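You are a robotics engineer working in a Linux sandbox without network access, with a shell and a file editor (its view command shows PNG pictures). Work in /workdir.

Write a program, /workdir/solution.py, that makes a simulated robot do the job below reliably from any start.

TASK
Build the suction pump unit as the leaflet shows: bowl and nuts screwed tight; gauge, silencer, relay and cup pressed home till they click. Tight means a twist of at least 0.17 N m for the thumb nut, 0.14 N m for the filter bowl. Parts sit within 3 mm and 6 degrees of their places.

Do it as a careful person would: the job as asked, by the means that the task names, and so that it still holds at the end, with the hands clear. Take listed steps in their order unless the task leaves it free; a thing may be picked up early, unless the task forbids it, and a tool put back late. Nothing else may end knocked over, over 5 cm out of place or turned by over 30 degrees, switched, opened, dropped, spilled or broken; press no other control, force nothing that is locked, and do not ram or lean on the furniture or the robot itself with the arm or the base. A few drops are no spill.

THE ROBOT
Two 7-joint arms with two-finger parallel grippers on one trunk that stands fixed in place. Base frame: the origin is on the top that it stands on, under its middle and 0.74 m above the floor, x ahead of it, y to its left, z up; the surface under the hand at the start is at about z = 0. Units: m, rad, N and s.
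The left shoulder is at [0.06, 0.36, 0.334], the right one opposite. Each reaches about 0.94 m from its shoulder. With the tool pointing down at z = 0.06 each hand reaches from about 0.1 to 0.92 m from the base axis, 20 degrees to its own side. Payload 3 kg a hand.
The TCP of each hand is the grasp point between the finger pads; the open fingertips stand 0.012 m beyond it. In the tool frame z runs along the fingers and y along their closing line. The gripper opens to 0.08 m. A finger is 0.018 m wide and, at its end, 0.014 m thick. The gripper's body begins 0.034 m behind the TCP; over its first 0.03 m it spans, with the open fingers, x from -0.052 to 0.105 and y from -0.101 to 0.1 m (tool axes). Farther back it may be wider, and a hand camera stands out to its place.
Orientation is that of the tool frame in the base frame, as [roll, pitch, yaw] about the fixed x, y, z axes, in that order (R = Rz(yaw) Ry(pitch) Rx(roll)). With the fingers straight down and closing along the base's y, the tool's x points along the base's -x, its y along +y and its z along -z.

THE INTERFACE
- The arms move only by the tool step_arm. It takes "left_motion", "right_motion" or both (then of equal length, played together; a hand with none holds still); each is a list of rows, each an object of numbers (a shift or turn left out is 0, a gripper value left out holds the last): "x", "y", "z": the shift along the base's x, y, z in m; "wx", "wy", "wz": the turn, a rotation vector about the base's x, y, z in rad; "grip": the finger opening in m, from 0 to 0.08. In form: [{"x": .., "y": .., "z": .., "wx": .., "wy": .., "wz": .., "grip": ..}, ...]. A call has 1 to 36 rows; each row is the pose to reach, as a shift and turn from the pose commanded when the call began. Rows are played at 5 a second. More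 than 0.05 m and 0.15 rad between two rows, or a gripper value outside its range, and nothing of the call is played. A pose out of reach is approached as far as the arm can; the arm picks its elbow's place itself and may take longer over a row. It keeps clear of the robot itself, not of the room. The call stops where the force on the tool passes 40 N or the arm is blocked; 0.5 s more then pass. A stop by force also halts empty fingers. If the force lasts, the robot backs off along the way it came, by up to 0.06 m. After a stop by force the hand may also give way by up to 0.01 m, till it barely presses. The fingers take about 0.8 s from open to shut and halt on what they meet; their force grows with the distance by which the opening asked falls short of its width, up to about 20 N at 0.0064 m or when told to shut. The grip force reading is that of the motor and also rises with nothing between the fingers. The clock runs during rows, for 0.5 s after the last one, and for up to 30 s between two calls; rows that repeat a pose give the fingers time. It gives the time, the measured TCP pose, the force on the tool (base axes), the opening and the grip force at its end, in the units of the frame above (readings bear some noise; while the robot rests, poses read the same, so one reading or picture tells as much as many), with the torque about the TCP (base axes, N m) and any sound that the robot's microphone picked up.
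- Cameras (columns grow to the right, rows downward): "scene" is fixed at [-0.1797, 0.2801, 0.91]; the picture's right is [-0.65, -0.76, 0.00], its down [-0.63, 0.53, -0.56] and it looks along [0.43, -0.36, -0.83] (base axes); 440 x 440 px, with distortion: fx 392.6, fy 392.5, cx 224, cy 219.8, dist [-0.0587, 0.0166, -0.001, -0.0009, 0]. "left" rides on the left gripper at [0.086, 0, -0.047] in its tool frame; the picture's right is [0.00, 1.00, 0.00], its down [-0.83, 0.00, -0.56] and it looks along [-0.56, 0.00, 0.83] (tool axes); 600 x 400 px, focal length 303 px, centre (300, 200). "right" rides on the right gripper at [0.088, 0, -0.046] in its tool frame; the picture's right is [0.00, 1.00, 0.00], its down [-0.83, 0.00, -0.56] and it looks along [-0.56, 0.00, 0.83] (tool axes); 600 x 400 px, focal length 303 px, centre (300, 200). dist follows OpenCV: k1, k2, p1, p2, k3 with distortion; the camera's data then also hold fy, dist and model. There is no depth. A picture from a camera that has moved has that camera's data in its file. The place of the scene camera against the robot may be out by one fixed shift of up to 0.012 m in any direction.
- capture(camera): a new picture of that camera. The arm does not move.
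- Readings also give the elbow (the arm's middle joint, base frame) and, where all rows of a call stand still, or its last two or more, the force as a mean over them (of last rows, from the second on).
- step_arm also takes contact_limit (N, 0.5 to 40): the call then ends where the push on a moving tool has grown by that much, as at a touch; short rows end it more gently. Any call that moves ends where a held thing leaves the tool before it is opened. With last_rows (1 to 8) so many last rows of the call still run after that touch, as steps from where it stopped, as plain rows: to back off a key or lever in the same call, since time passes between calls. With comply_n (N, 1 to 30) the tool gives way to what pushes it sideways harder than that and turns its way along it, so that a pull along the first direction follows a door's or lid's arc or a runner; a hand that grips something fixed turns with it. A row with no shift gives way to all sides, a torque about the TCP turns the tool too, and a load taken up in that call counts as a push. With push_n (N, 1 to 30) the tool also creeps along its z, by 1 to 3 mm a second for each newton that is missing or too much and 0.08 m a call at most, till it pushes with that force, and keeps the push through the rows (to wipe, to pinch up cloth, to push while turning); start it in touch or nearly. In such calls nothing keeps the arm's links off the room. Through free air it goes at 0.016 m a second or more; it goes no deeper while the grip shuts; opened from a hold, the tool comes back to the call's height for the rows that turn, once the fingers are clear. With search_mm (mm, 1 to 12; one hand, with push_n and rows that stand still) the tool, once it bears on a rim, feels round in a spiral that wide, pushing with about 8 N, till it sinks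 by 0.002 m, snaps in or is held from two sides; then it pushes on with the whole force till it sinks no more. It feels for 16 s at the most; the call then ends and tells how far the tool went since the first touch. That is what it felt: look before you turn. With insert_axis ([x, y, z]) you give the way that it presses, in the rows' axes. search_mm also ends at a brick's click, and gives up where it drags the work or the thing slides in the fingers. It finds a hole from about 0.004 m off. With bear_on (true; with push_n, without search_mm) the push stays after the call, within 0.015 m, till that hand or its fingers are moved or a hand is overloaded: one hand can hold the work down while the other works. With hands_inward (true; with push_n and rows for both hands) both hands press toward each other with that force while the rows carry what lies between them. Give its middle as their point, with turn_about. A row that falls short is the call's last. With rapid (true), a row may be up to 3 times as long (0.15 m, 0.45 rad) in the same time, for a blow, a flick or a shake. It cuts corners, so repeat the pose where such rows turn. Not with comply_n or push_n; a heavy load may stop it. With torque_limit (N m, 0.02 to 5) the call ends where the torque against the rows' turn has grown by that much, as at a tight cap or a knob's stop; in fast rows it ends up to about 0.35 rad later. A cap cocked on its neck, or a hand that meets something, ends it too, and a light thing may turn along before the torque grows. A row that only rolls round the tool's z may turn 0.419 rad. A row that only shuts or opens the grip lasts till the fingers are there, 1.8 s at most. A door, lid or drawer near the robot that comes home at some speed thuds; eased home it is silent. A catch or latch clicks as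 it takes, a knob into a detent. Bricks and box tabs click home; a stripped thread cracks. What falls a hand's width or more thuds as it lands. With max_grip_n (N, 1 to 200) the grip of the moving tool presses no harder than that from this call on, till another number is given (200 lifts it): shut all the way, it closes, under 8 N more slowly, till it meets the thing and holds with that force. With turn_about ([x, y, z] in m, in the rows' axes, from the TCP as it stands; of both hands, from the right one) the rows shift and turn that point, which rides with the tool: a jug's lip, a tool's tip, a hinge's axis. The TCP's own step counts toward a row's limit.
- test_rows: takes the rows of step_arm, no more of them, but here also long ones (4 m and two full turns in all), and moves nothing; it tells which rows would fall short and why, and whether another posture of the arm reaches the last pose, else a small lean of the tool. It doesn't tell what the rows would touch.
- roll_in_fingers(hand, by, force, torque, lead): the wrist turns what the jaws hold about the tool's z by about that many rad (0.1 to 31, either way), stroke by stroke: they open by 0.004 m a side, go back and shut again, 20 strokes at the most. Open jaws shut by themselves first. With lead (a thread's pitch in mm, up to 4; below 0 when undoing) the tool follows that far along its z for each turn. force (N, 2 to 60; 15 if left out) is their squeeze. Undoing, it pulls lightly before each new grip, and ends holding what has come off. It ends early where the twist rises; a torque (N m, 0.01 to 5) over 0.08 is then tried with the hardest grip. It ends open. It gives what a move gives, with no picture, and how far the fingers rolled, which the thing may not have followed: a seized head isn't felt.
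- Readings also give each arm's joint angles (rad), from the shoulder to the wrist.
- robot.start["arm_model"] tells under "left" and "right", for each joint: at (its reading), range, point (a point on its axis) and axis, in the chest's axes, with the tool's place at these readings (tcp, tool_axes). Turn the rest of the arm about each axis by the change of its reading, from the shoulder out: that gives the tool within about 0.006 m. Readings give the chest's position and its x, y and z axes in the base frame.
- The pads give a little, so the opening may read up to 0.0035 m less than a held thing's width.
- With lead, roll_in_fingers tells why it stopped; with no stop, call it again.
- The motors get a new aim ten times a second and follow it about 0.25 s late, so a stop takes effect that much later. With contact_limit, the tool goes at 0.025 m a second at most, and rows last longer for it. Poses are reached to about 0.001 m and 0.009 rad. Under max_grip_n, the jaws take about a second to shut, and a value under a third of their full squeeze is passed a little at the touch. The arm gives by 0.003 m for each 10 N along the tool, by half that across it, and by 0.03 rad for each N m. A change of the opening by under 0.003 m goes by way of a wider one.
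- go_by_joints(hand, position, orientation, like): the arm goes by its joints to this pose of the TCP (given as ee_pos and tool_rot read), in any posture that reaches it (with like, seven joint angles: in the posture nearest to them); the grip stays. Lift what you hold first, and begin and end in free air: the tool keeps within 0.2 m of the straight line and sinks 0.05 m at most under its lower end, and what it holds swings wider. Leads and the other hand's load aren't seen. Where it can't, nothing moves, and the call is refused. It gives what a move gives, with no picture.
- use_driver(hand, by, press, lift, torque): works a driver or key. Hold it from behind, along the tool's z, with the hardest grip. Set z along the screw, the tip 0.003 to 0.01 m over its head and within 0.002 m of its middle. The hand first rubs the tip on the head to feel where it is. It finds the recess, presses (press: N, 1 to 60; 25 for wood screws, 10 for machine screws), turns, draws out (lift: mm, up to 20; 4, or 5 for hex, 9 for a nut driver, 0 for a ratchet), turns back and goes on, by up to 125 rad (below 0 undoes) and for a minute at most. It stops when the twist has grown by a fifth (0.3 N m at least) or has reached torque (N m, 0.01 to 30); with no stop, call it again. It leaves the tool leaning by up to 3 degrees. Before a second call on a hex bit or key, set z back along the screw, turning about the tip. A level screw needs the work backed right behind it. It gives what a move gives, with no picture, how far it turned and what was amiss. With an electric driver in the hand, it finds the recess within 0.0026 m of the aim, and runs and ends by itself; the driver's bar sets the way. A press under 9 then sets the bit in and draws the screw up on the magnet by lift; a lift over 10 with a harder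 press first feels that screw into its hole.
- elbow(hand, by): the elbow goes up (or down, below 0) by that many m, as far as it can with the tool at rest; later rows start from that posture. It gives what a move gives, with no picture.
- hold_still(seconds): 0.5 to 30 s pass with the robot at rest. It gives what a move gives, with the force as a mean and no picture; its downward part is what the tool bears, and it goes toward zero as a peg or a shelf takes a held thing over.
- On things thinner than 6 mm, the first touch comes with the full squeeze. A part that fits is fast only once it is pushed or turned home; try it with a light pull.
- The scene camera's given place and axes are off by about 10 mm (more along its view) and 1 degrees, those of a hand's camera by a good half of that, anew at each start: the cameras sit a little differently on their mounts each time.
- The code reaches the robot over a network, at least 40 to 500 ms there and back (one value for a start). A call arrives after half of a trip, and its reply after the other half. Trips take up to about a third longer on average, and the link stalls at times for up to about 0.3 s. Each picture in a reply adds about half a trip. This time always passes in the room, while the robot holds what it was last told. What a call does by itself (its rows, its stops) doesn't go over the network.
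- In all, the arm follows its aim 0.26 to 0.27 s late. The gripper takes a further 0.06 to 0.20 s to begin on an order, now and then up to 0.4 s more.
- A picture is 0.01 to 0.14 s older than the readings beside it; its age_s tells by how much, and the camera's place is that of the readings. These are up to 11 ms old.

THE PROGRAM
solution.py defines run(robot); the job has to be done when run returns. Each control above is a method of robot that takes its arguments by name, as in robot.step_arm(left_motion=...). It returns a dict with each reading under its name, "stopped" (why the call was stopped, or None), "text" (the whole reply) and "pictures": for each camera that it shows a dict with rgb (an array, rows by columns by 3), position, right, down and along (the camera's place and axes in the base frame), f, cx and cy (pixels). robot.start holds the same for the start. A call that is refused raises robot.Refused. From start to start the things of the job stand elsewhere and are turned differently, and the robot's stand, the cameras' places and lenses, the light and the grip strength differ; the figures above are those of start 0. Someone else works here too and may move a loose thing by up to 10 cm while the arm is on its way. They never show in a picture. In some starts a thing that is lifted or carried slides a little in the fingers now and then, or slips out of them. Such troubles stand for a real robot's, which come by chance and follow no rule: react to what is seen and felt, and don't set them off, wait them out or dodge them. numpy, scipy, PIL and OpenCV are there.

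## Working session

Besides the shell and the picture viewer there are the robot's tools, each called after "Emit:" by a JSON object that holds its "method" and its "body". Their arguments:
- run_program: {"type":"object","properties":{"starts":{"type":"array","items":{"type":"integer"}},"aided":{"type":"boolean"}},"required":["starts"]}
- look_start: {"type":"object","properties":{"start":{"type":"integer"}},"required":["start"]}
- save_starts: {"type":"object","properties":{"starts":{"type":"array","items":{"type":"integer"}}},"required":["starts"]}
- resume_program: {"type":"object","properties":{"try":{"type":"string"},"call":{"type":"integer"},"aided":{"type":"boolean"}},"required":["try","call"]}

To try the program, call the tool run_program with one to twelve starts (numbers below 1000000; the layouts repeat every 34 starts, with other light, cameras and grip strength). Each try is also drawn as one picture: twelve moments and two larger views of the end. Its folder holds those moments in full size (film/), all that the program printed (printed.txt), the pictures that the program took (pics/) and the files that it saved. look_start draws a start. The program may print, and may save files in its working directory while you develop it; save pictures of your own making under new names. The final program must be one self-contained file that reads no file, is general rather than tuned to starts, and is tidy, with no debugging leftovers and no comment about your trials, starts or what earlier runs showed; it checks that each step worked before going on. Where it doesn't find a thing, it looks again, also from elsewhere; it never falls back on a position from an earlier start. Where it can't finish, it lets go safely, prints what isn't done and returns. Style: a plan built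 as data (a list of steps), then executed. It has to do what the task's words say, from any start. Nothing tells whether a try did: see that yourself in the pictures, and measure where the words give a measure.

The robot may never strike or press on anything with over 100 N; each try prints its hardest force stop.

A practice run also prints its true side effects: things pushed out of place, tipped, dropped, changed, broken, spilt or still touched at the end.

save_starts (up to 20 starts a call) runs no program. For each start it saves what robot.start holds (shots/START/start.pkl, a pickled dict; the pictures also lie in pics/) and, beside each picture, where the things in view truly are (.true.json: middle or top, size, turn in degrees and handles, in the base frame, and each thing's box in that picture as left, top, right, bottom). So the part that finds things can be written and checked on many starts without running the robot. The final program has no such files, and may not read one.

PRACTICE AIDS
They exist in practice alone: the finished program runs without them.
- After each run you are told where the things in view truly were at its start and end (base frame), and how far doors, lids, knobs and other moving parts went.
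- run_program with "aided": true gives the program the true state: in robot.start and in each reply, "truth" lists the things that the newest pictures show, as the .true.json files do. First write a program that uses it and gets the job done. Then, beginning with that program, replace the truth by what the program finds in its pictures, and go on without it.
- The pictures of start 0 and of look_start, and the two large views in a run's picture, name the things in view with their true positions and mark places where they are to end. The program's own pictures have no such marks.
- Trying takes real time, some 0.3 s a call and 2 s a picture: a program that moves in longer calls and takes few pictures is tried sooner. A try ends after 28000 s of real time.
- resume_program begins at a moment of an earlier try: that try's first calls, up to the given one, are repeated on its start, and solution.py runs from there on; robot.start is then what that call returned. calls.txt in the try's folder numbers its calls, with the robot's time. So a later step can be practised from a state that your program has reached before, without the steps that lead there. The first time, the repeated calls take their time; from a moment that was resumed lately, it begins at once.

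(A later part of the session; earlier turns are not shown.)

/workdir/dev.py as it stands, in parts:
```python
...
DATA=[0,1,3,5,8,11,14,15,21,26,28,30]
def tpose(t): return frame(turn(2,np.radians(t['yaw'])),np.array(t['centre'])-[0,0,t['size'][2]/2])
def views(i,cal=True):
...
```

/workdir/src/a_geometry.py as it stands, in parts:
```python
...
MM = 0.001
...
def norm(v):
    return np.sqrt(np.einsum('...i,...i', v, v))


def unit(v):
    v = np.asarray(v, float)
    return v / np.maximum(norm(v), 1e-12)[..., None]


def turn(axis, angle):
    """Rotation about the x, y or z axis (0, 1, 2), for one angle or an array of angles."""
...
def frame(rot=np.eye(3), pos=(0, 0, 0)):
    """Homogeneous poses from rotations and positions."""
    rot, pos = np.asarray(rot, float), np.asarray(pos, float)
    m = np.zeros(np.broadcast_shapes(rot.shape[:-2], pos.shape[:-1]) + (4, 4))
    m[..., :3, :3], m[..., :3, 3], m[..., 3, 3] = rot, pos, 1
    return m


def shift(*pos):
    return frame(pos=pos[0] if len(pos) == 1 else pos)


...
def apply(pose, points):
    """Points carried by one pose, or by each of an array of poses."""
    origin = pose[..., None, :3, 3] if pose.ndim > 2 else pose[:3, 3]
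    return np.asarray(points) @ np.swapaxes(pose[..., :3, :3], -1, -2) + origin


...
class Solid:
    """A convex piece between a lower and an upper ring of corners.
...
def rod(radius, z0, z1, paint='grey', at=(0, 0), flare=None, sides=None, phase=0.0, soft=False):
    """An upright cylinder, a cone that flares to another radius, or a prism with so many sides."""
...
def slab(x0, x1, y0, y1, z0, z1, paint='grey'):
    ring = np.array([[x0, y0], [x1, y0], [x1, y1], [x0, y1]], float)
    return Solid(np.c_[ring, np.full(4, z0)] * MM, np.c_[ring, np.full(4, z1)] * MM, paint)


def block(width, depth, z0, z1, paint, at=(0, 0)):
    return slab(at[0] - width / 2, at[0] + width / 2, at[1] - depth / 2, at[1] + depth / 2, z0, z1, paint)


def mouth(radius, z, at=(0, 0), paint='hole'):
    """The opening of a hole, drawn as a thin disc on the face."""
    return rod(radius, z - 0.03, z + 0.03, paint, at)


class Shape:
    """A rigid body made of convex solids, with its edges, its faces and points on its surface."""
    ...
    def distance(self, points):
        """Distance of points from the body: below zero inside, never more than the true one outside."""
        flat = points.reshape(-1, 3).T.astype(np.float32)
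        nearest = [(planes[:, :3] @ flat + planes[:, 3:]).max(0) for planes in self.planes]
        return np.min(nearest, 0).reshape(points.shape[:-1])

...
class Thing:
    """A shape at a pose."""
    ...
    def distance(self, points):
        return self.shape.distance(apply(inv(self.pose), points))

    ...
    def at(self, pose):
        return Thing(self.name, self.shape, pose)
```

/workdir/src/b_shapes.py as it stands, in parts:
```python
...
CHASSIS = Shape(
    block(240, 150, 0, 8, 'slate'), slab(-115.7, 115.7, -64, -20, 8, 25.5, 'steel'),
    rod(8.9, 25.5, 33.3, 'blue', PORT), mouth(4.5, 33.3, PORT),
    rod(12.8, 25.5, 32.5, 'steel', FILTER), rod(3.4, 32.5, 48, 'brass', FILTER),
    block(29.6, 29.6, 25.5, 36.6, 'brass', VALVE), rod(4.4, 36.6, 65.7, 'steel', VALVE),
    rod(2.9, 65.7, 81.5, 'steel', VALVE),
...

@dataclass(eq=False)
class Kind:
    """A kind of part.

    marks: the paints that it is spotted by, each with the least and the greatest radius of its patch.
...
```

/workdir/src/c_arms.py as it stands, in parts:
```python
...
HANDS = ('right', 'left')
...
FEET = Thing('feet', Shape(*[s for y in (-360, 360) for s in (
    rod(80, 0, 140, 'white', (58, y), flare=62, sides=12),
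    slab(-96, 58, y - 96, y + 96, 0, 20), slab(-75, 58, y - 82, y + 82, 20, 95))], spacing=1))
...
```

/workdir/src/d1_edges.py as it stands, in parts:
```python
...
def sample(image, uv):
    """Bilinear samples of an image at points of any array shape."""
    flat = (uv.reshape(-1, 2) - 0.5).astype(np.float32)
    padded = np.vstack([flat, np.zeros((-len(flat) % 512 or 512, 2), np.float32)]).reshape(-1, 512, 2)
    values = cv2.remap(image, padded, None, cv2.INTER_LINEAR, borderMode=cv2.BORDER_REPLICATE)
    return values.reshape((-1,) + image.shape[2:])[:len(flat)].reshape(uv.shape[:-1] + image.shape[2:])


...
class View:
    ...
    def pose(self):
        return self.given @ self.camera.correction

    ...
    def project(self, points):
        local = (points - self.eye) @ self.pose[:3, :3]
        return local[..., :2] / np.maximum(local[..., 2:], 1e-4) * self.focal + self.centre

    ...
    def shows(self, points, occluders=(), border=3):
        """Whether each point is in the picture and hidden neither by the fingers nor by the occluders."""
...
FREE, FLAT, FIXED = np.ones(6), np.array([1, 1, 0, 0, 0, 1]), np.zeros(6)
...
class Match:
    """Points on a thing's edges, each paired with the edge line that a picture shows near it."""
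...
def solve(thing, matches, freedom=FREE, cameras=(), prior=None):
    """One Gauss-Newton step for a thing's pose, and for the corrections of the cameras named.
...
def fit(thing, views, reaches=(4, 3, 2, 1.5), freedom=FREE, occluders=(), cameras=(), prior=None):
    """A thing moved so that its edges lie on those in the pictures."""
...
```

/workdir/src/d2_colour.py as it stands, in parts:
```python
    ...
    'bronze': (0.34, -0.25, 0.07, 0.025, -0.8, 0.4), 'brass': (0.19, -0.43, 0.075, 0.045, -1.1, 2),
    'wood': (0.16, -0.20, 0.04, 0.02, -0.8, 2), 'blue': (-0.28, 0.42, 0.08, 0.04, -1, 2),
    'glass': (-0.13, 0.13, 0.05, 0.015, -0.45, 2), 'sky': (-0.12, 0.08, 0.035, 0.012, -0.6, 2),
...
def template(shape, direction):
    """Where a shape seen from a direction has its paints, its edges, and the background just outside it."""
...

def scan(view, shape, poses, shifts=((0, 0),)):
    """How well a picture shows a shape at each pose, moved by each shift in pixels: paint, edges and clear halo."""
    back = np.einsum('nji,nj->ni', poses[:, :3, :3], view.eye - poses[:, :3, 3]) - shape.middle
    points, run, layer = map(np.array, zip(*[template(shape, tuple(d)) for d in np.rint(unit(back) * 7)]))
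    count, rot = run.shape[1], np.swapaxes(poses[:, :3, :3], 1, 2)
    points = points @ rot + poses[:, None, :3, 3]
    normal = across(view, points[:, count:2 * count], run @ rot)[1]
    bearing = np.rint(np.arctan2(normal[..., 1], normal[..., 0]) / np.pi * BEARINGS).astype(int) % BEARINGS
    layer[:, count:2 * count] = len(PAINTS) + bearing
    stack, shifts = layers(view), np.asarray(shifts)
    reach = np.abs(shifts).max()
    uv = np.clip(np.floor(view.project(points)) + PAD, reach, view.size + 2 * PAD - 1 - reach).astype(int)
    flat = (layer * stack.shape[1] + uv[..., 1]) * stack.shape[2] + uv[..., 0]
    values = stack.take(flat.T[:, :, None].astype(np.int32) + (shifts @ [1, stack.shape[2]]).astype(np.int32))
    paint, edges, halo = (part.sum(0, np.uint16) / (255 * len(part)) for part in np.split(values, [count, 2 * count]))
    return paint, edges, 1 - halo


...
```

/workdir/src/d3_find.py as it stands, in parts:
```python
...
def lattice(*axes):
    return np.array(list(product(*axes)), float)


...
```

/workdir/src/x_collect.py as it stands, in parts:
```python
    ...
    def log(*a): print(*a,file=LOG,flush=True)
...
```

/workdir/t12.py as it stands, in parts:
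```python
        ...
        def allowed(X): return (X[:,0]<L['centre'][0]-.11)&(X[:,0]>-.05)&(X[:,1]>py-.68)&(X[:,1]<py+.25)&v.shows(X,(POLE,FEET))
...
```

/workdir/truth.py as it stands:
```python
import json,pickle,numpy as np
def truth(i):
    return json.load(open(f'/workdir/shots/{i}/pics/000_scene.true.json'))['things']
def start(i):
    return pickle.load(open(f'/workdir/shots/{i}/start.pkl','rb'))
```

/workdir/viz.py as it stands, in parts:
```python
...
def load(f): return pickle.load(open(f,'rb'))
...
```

View /workdir/pics/a.png

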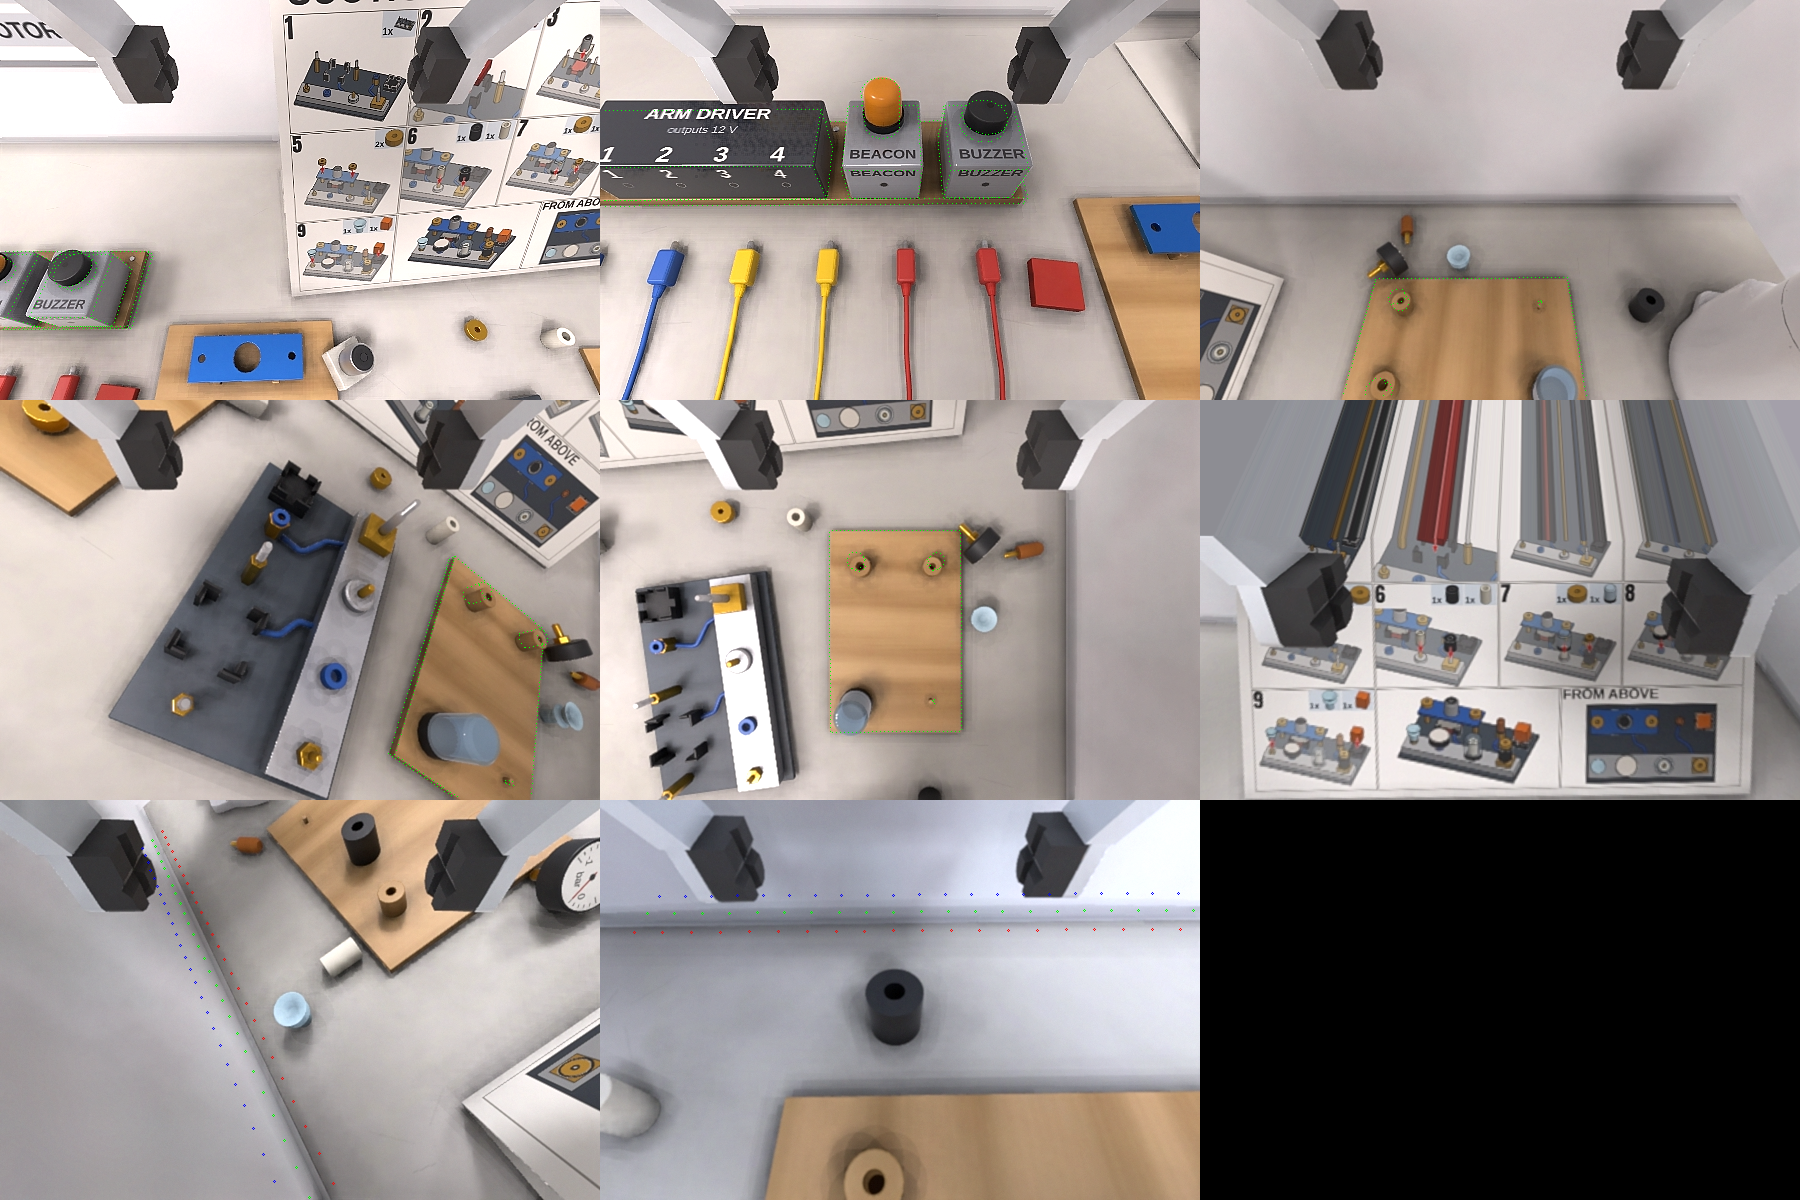

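```bash
cd /workdir; python3 - <<'EOF'
s=open('src/b_shapes.py').read()
s=s.replace('''

@dataclass(eq=False)
class Kind:''','''LARGE_BOARD = Shape(block(200, 250, 0, 8, 'wood'), *[block(8, 52, 8, 20, 'wood', (x, 85)) for x in (-34, 34)])
SMALL_BOARD = Shape(block(150, 230, 0, 8, 'wood'), rod(2.5, 8, 16, 'wood', (44, -79)),
                    *[s for x in (-42.4, 44.7) for s in (rod(9.3, 8, 28, 'wood', (x, 78)), mouth(4, 28, (x, 78)))])
PANEL = Shape(slab(0, 100, 0, 460, 0, 12, 'wood'), slab(1, 74, 17, 83, 12, 62, 'steel'), slab(1, 74, 107, 173, 12, 62, 'steel'),
              slab(1, 72, 195, 455, 12, 66, 'hole'), rod(19, 62, 78, 'dark', (50, 50)),
              rod(15.5, 62, 104, 'amber', (50, 140), soft=True), spacing=0.008)


def on_leaflet(corners, paint, below=-0.1, above=0.1):
    """A patch of the leaflet's sloping face, from its corners across and up that face."""
    ring = np.array(corners, float)
    face = frame(turn(0, np.radians(57)), (0, -107, 0))
    return Solid(*[apply(face, np.c_[ring, np.full(len(ring), z)]) * MM for z in (below, above)], paint)


LEAFLET = Shape(on_leaflet([(-250, 0), (250, 0), (250, 368), (-250, 368)], 'grey', -2, 0),
                on_leaflet([(87, 18), (216, 18), (216, 96), (87, 96)], 'hole'),
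                on_leaflet([(-102, 38), (18, 17), (36, 58), (-78, 82)], 'hole'), spacing=0.008)


@dataclass(eq=False)
class Kind:''')
open('src/b_shapes.py','w').write(s)
s=open('src/d2_colour.py').read()
s=s.replace("'wood': (0.16","'amber': (0.33, -0.36, 0.08, 0.05, -0.8, 2),\n    'wood': (0.16")
open('src/d2_colour.py','w').write(s)
EOF
cat > src/d4_room.py <<'EOF'
# ---------------------------------------------------------------- finding the large things

def locate(thing, views, low, high, step=0.04, allowed=None):
    """Where on the table a large thing stands, between two corners of (x, y, yaw), searched from coarse to fine."""
    steps = np.array([step, step, step / thing.shape.radius])
    cells = lattice(*[np.arange(a, b + s / 2, s) for a, b, s in zip(low, high, steps)])
    if allowed:
        cells = cells[allowed(np.c_[cells[:, :2], np.zeros(len(cells))])]
    while True:
        poses = frame(turn(2, cells[:, 2]), np.c_[cells[:, :2], np.zeros(len(cells))])
        evidence = np.zeros(len(cells))
        for view in views:
            uv = view.project(apply(poses, [thing.shape.middle])[:, 0])
            near = np.flatnonzero((np.abs(uv - view.centre) < view.centre + 80).all(1))
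            for part in np.array_split(near, len(near) // 1000 + 1) if len(near) else ():
                paint, edges, clear = scan(view, thing.shape, poses[part], thinning=3 if steps[0] > 0.008 else 1)
                evidence[part] += (paint + clear / 2 + min(1.5, 0.008 / steps[0]) * (edges - 0.2) - 0.6)[:, 0]
        if steps[0] < 0.003:
            return thing.at(poses[evidence.argmax()])
        best, steps = cells[np.argsort(-evidence)[:int(8 + 1500 * steps[0])]], steps / 2
        cells = np.unique((best[:, None] + lattice(*[(-1, 0, 1)] * 3) * steps).reshape(-1, 3).round(6), axis=0)


def agreement(thing, views, occluders=()):
    """The share of a thing's edges in view that the pictures show where they should be."""
    matches = [Match(view, thing, 2, occluders, pitch=5) for view in views]
    return sum((m.weight * np.exp(-m.miss ** 2 / 2)).sum() for m in matches) / (sum(len(m.miss) for m in matches) + 20)


def relocate(thing, views, reach, swivel):
    """A large thing sought near its pose, so far to either side and so far turned."""
    place = np.r_[thing.pose[:2, 3], np.arctan2(thing.pose[1, 0], thing.pose[0, 0])]
    margin = np.array([reach, reach, swivel])
    return locate(thing, views, place - margin, place + margin, reach / 3)


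def calibrate(chassis, views):
    """The chassis's pose, found together with the corrections of the cameras from pictures all round it."""
    cameras = list({view.camera: None for view in views})
    matches = []
    for view in views:
        alone = fit(relocate(chassis, [view], 0.03, 0.1), [view], (8, 6, 5, 4, 3, 2, 2))
        if agreement(alone, [view]) > 0.4:
            matches.append(Match(view, alone, 2))
    for reach in (50, 50, 20, 10, 5, 2):
        for match in matches:
            match.reach = reach
        chassis = solve(chassis, matches, FLAT, cameras)
    return fit(chassis, views, (3, 2, 2, 1.5), FLAT, cameras=cameras)


def wall_foot(views):
    """The y of the line where the side wall meets the table, or None if the pictures show no such line."""
    xs, ys = np.arange(0.0, 0.5, 0.006), np.arange(-1.3, -0.46, 0.001)
    points = lattice(xs, ys, [0])
    strength, count = np.zeros(len(ys)), np.full(len(ys), 1e-6)
    for view in views:
        light = np.log(sample(view.fine, view.project(points)).sum(1) + 5000.0).reshape(len(xs), -1)
        fall = cv2.GaussianBlur(-np.gradient(light, axis=1), (0, 0), 1.5)
        seen = view.shows(points, (FEET,)).reshape(len(xs), -1)
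        rows = seen.sum(0) > 0.6 * len(xs)
        strength[rows] += np.nanpercentile(np.where(seen, -fall, np.nan)[:, rows], 25, axis=0)
        count[rows] += 1
    strength /= count
    return ys[strength.argmax()], strength.max(), np.sort(strength[np.abs(ys - ys[strength.argmax()]) > 0.03])[-1]


EOF
python3 - <<'EOF'
s=open('/workdir/src/d2_colour.py').read()
s=s.replace("def scan(view, shape, poses, shifts=((0, 0),)):","def scan(view, shape, poses, shifts=((0, 0),), thinning=1):")
s=s.replace("""    points, run, layer = map(np.array, zip(*[template(shape, tuple(d)) for d in np.rint(unit(back) * 7)]))
""","""    directions, which = np.unique(np.rint(unit(back) * (7 if shape.radius < 0.08 else 2)), axis=0, return_inverse=True)
    points, run, layer = (np.array(part)[which.ravel(), ::thinning]
                          for part in zip(*[template(shape, tuple(d)) for d in directions]))
""")
open('/workdir/src/d2_colour.py','w').write(s)
EOF
cat > t17.py <<'EOF'
from dev import *
def yaw(P): return np.degrees(np.arctan2(P[1,0],P[0,0]))
def err(t,P): return f"{norm((t.pose-P)[:2,3])*1e3:.0f}mm {(yaw(t.pose)-yaw(P)+180)%360-180:.0f}d"
def room(T):
    r=min(T['red plug'],key=lambda t:t['centre'][1])['centre'];py=T['clamp plate'][0]['centre'][1]
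    return np.array([r[0],r[1]-(.072 if r[1]-py>.24 else 0),0])
cal=load('data/cal.pkl')
for i in DATA:
    V,C,T=views(i,False);o=room(T);r=[];t0=time.time()
    y,s,s2=wall_foot([v for v in V if v.tag=='wall']);r.append(f'wall {(y-o[1])*1e3:.0f} {s*1e3:.1f}/{s2*1e3:.1f}')
    vs=[v for v in V if v.tag in('wall','leaflet')]
    ch=locate(Thing('c',CHASSIS),vs,(.1,-.8,-np.pi),(.5,.2,np.pi));r.append('ch '+err(ch,cal[i]['chassis']));t1=time.time()
    ch=calibrate(ch,[v for v in V if v.tag=='chassis']);r.append(err(ch,cal[i]['chassis'])+' %.1f'%max(norm((C[h].correction-cal[i][h])[:3,3])*1e3 for h in HANDS));t2=time.time()
    vs=[v for v in V if v.tag in('wall','leaflet','survey','start','panel')]
    y,s,s2=wall_foot(vs);r.append(f'wall {(y-o[1])*1e3:.0f} {s*1e3:.1f}/{s2*1e3:.1f}')
    def go(n,sh,lo,hi,P,**k):
        t=fit(locate(Thing(n,sh),vs,lo,hi,**k),vs,(4,3,2),FLAT);r.append(f"{n} {err(t,P) if P is not None else '?'} {agreement(t,vs):.2f}");return t
    go('leaf',LEAFLET,(.52,-.9,-1.85),(.76,.2,-1.3),tpose(T['leaflet'][0]) if 'leaflet' in T else None)
    go('panel',PANEL,(.35,-.4,0),(.6,.5,0),shift(o+[.065,-.048,0]),step=.02)
    b=go('large',LARGE_BOARD,(.1,-.9,-np.pi),(.5,.3,np.pi),tpose(T['large parts board'][0]))
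    go('small',SMALL_BOARD,(.1,-.9,-np.pi),(.5,.3,np.pi),tpose(T['small parts board'][0]),allowed=lambda X:b.distance(X)>.05)
    print(i,*r,'t %.1f %.1f %.1f'%(t1-t0,t2-t1,time.time()-t2),sep=' | ')
EOF
python3 t17.py
```

```text
0 | wall -842 27.6/0.7 | ch 46mm -180d | 46mm -179d 12.6 | wall -839 11.1/0.7 | leaf 20mm -0d 0.37 | panel 1mm 1d 0.51 | large 2mm 0d 0.32 | small 15mm 2d 0.32 | t 0.8 1.3 8.1
1 | wall -860 25.9/0.0 | ch 1mm -0d | 0mm 0d 0.1 | wall -862 20.4/2.0 | leaf 4mm -1d 0.49 | panel 1mm -0d 0.58 | large 1mm 0d 0.56 | small 1mm 0d 0.62 | t 0.3 1.3 7.9
3 | wall -851 9.6/0.6 | ch 3mm 0d | 0mm 0d 0.0 | wall -862 13.4/1.8 | leaf 3mm -1d 0.49 | panel 1mm 0d 0.55 | large 1mm 0d 0.54 | small 1mm 0d 0.59 | t 0.3 1.3 8.5
5 | wall -866 11.0/0.6 | ch 63mm -180d | 63mm -180d 11.6 | wall -868 11.4/0.9 | leaf 4mm 1d 0.48 | panel 5mm -1d 0.58 | large 3mm 0d 0.50 | small 7mm 0d 0.38 | t 0.3 1.3 7.8
8 | wall -843 8.3/0.1 | ch 8mm 0d | 0mm 0d 1.0 | wall -862 15.9/1.3 | leaf 4mm 0d 0.54 | panel 2mm -0d 0.60 | large 1mm -180d 0.62 | small 1mm 0d 0.71 | t 0.3 1.3 7.9
11 | wall -859 15.6/0.3 | ch 3mm 0d | 0mm 0d 0.1 | wall -861 22.3/1.1 | leaf 8mm 1d 0.48 | panel 2mm 0d 0.44 | large 480mm -174d 0.32 | small 434mm -6d 0.31 | t 0.3 1.3 8.0
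14 | wall -852 7.7/0.2 | ch 6mm -1d | 0mm 0d 0.1 | wall -863 16.6/1.5 | leaf 1mm -1d 0.54 | panel 1mm -0d 0.54 | large 1mm -0d 0.58 | small 1mm 0d 0.64 | t 0.3 1.3 8.0
15 | wall -874 13.8/4.0 | ch 5mm 0d | 0mm -0d 0.1 | wall -864 18.2/4.1 | leaf 753mm 9d 0.27 | panel 1mm -0d 0.61 | large 1mm -180d 0.64 | small 1mm 0d 0.75 | t 0.3 1.1 7.5
21 | wall -862 10.2/1.1 | ch 6mm 0d | 0mm -0d 0.2 | wall -862 16.9/3.0 | leaf 343mm 3d 0.29 | panel 2mm -0d 0.55 | large 2mm 0d 0.63 | small 1mm -180d 0.65 | t 0.3 1.3 9.2
26 | wall -847 10.1/4.3 | ch 56mm 175d | 56mm 175d 10.2 | wall -863 9.4/2.2 | leaf 11mm -1d 0.41 | panel 8mm 0d 0.41 | large 8mm -179d 0.40 | small 15mm -0d 0.36 | t 0.3 1.2 9.2
28 | wall -859 9.6/0.1 | ch 6mm 0d | 0mm -0d 0.1 | wall -864 13.4/1.5 | leaf 4mm -0d 0.49 | panel 1mm -0d 0.57 | large 1mm 180d 0.63 | small 2mm 0d 0.66 | t 0.3 1.3 7.5
30 | wall -862 22.1/0.0 | ch 65mm 179d | 64mm 179d 9.4 | wall -864 22.5/0.6 | leaf 2mm -0d 0.45 | panel 6mm -0d 0.61 | large 5mm 0d 0.39 | small 3mm 0d 0.47 | t 0.3 1.3 8.2
```

```bash
cd /workdir; ls; ls src; wc -l src/*; cat mk.sh
```

```text
c0.pkl
c1.pkl
data
dev.py
fake.py
kin0.py
lib0.py
mk.sh
pics
runs
shots
solution.py
src
start0
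t1.py
t10.py
t11.py
t12.py
t13.py
t14.py
t15.py
t16.py
t17.py
t2.py
t3.py
t4.py
t5.py
t6.py
t7.py
t8.py
t9.py
truth.py
viz.py
a_geometry.py
b_shapes.py
c_arms.py
d1_edges.py
d2_colour.py
d3_find.py
d4_room.py
e_body.py
exp0.py
kin.py
x_collect.py
x_exp1.py
x_exp2.py
x_survey0.py
  261 src/a_geometry.py
   97 src/b_shapes.py
  238 src/c_arms.py
  175 src/d1_edges.py
  130 src/d2_colour.py
  136 src/d3_find.py
   67 src/d4_room.py
   51 src/e_body.py
   54 src/exp0.py
   73 src/kin.py
   94 src/x_collect.py
  130 src/x_exp1.py
   55 src/x_exp2.py
   66 src/x_survey0.py
 1627 total
#!/bin/sh
# usage: mk.sh [extra file]
cd /workdir && cat src/[a-w]*_*.py $@ > solution.py && python3 -c "import solution"
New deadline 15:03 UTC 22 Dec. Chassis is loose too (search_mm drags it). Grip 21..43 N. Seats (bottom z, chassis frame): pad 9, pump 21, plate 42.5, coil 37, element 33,
valve nut touch 72.5 -> tight 66.5 (37 rad), bowl touch 31 -> 25 (19 rad), silencer 15 ('heard: snap', low force). search_mm=4 slid silencer off fitting. push_n=28 slides fingers.
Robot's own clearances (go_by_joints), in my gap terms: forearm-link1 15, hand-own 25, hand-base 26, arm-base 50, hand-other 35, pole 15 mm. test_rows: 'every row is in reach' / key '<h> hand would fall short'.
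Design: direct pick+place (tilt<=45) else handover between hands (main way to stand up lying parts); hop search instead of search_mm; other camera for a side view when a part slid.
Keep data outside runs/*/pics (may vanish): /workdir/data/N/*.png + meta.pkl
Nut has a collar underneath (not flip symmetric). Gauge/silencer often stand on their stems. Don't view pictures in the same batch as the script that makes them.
```

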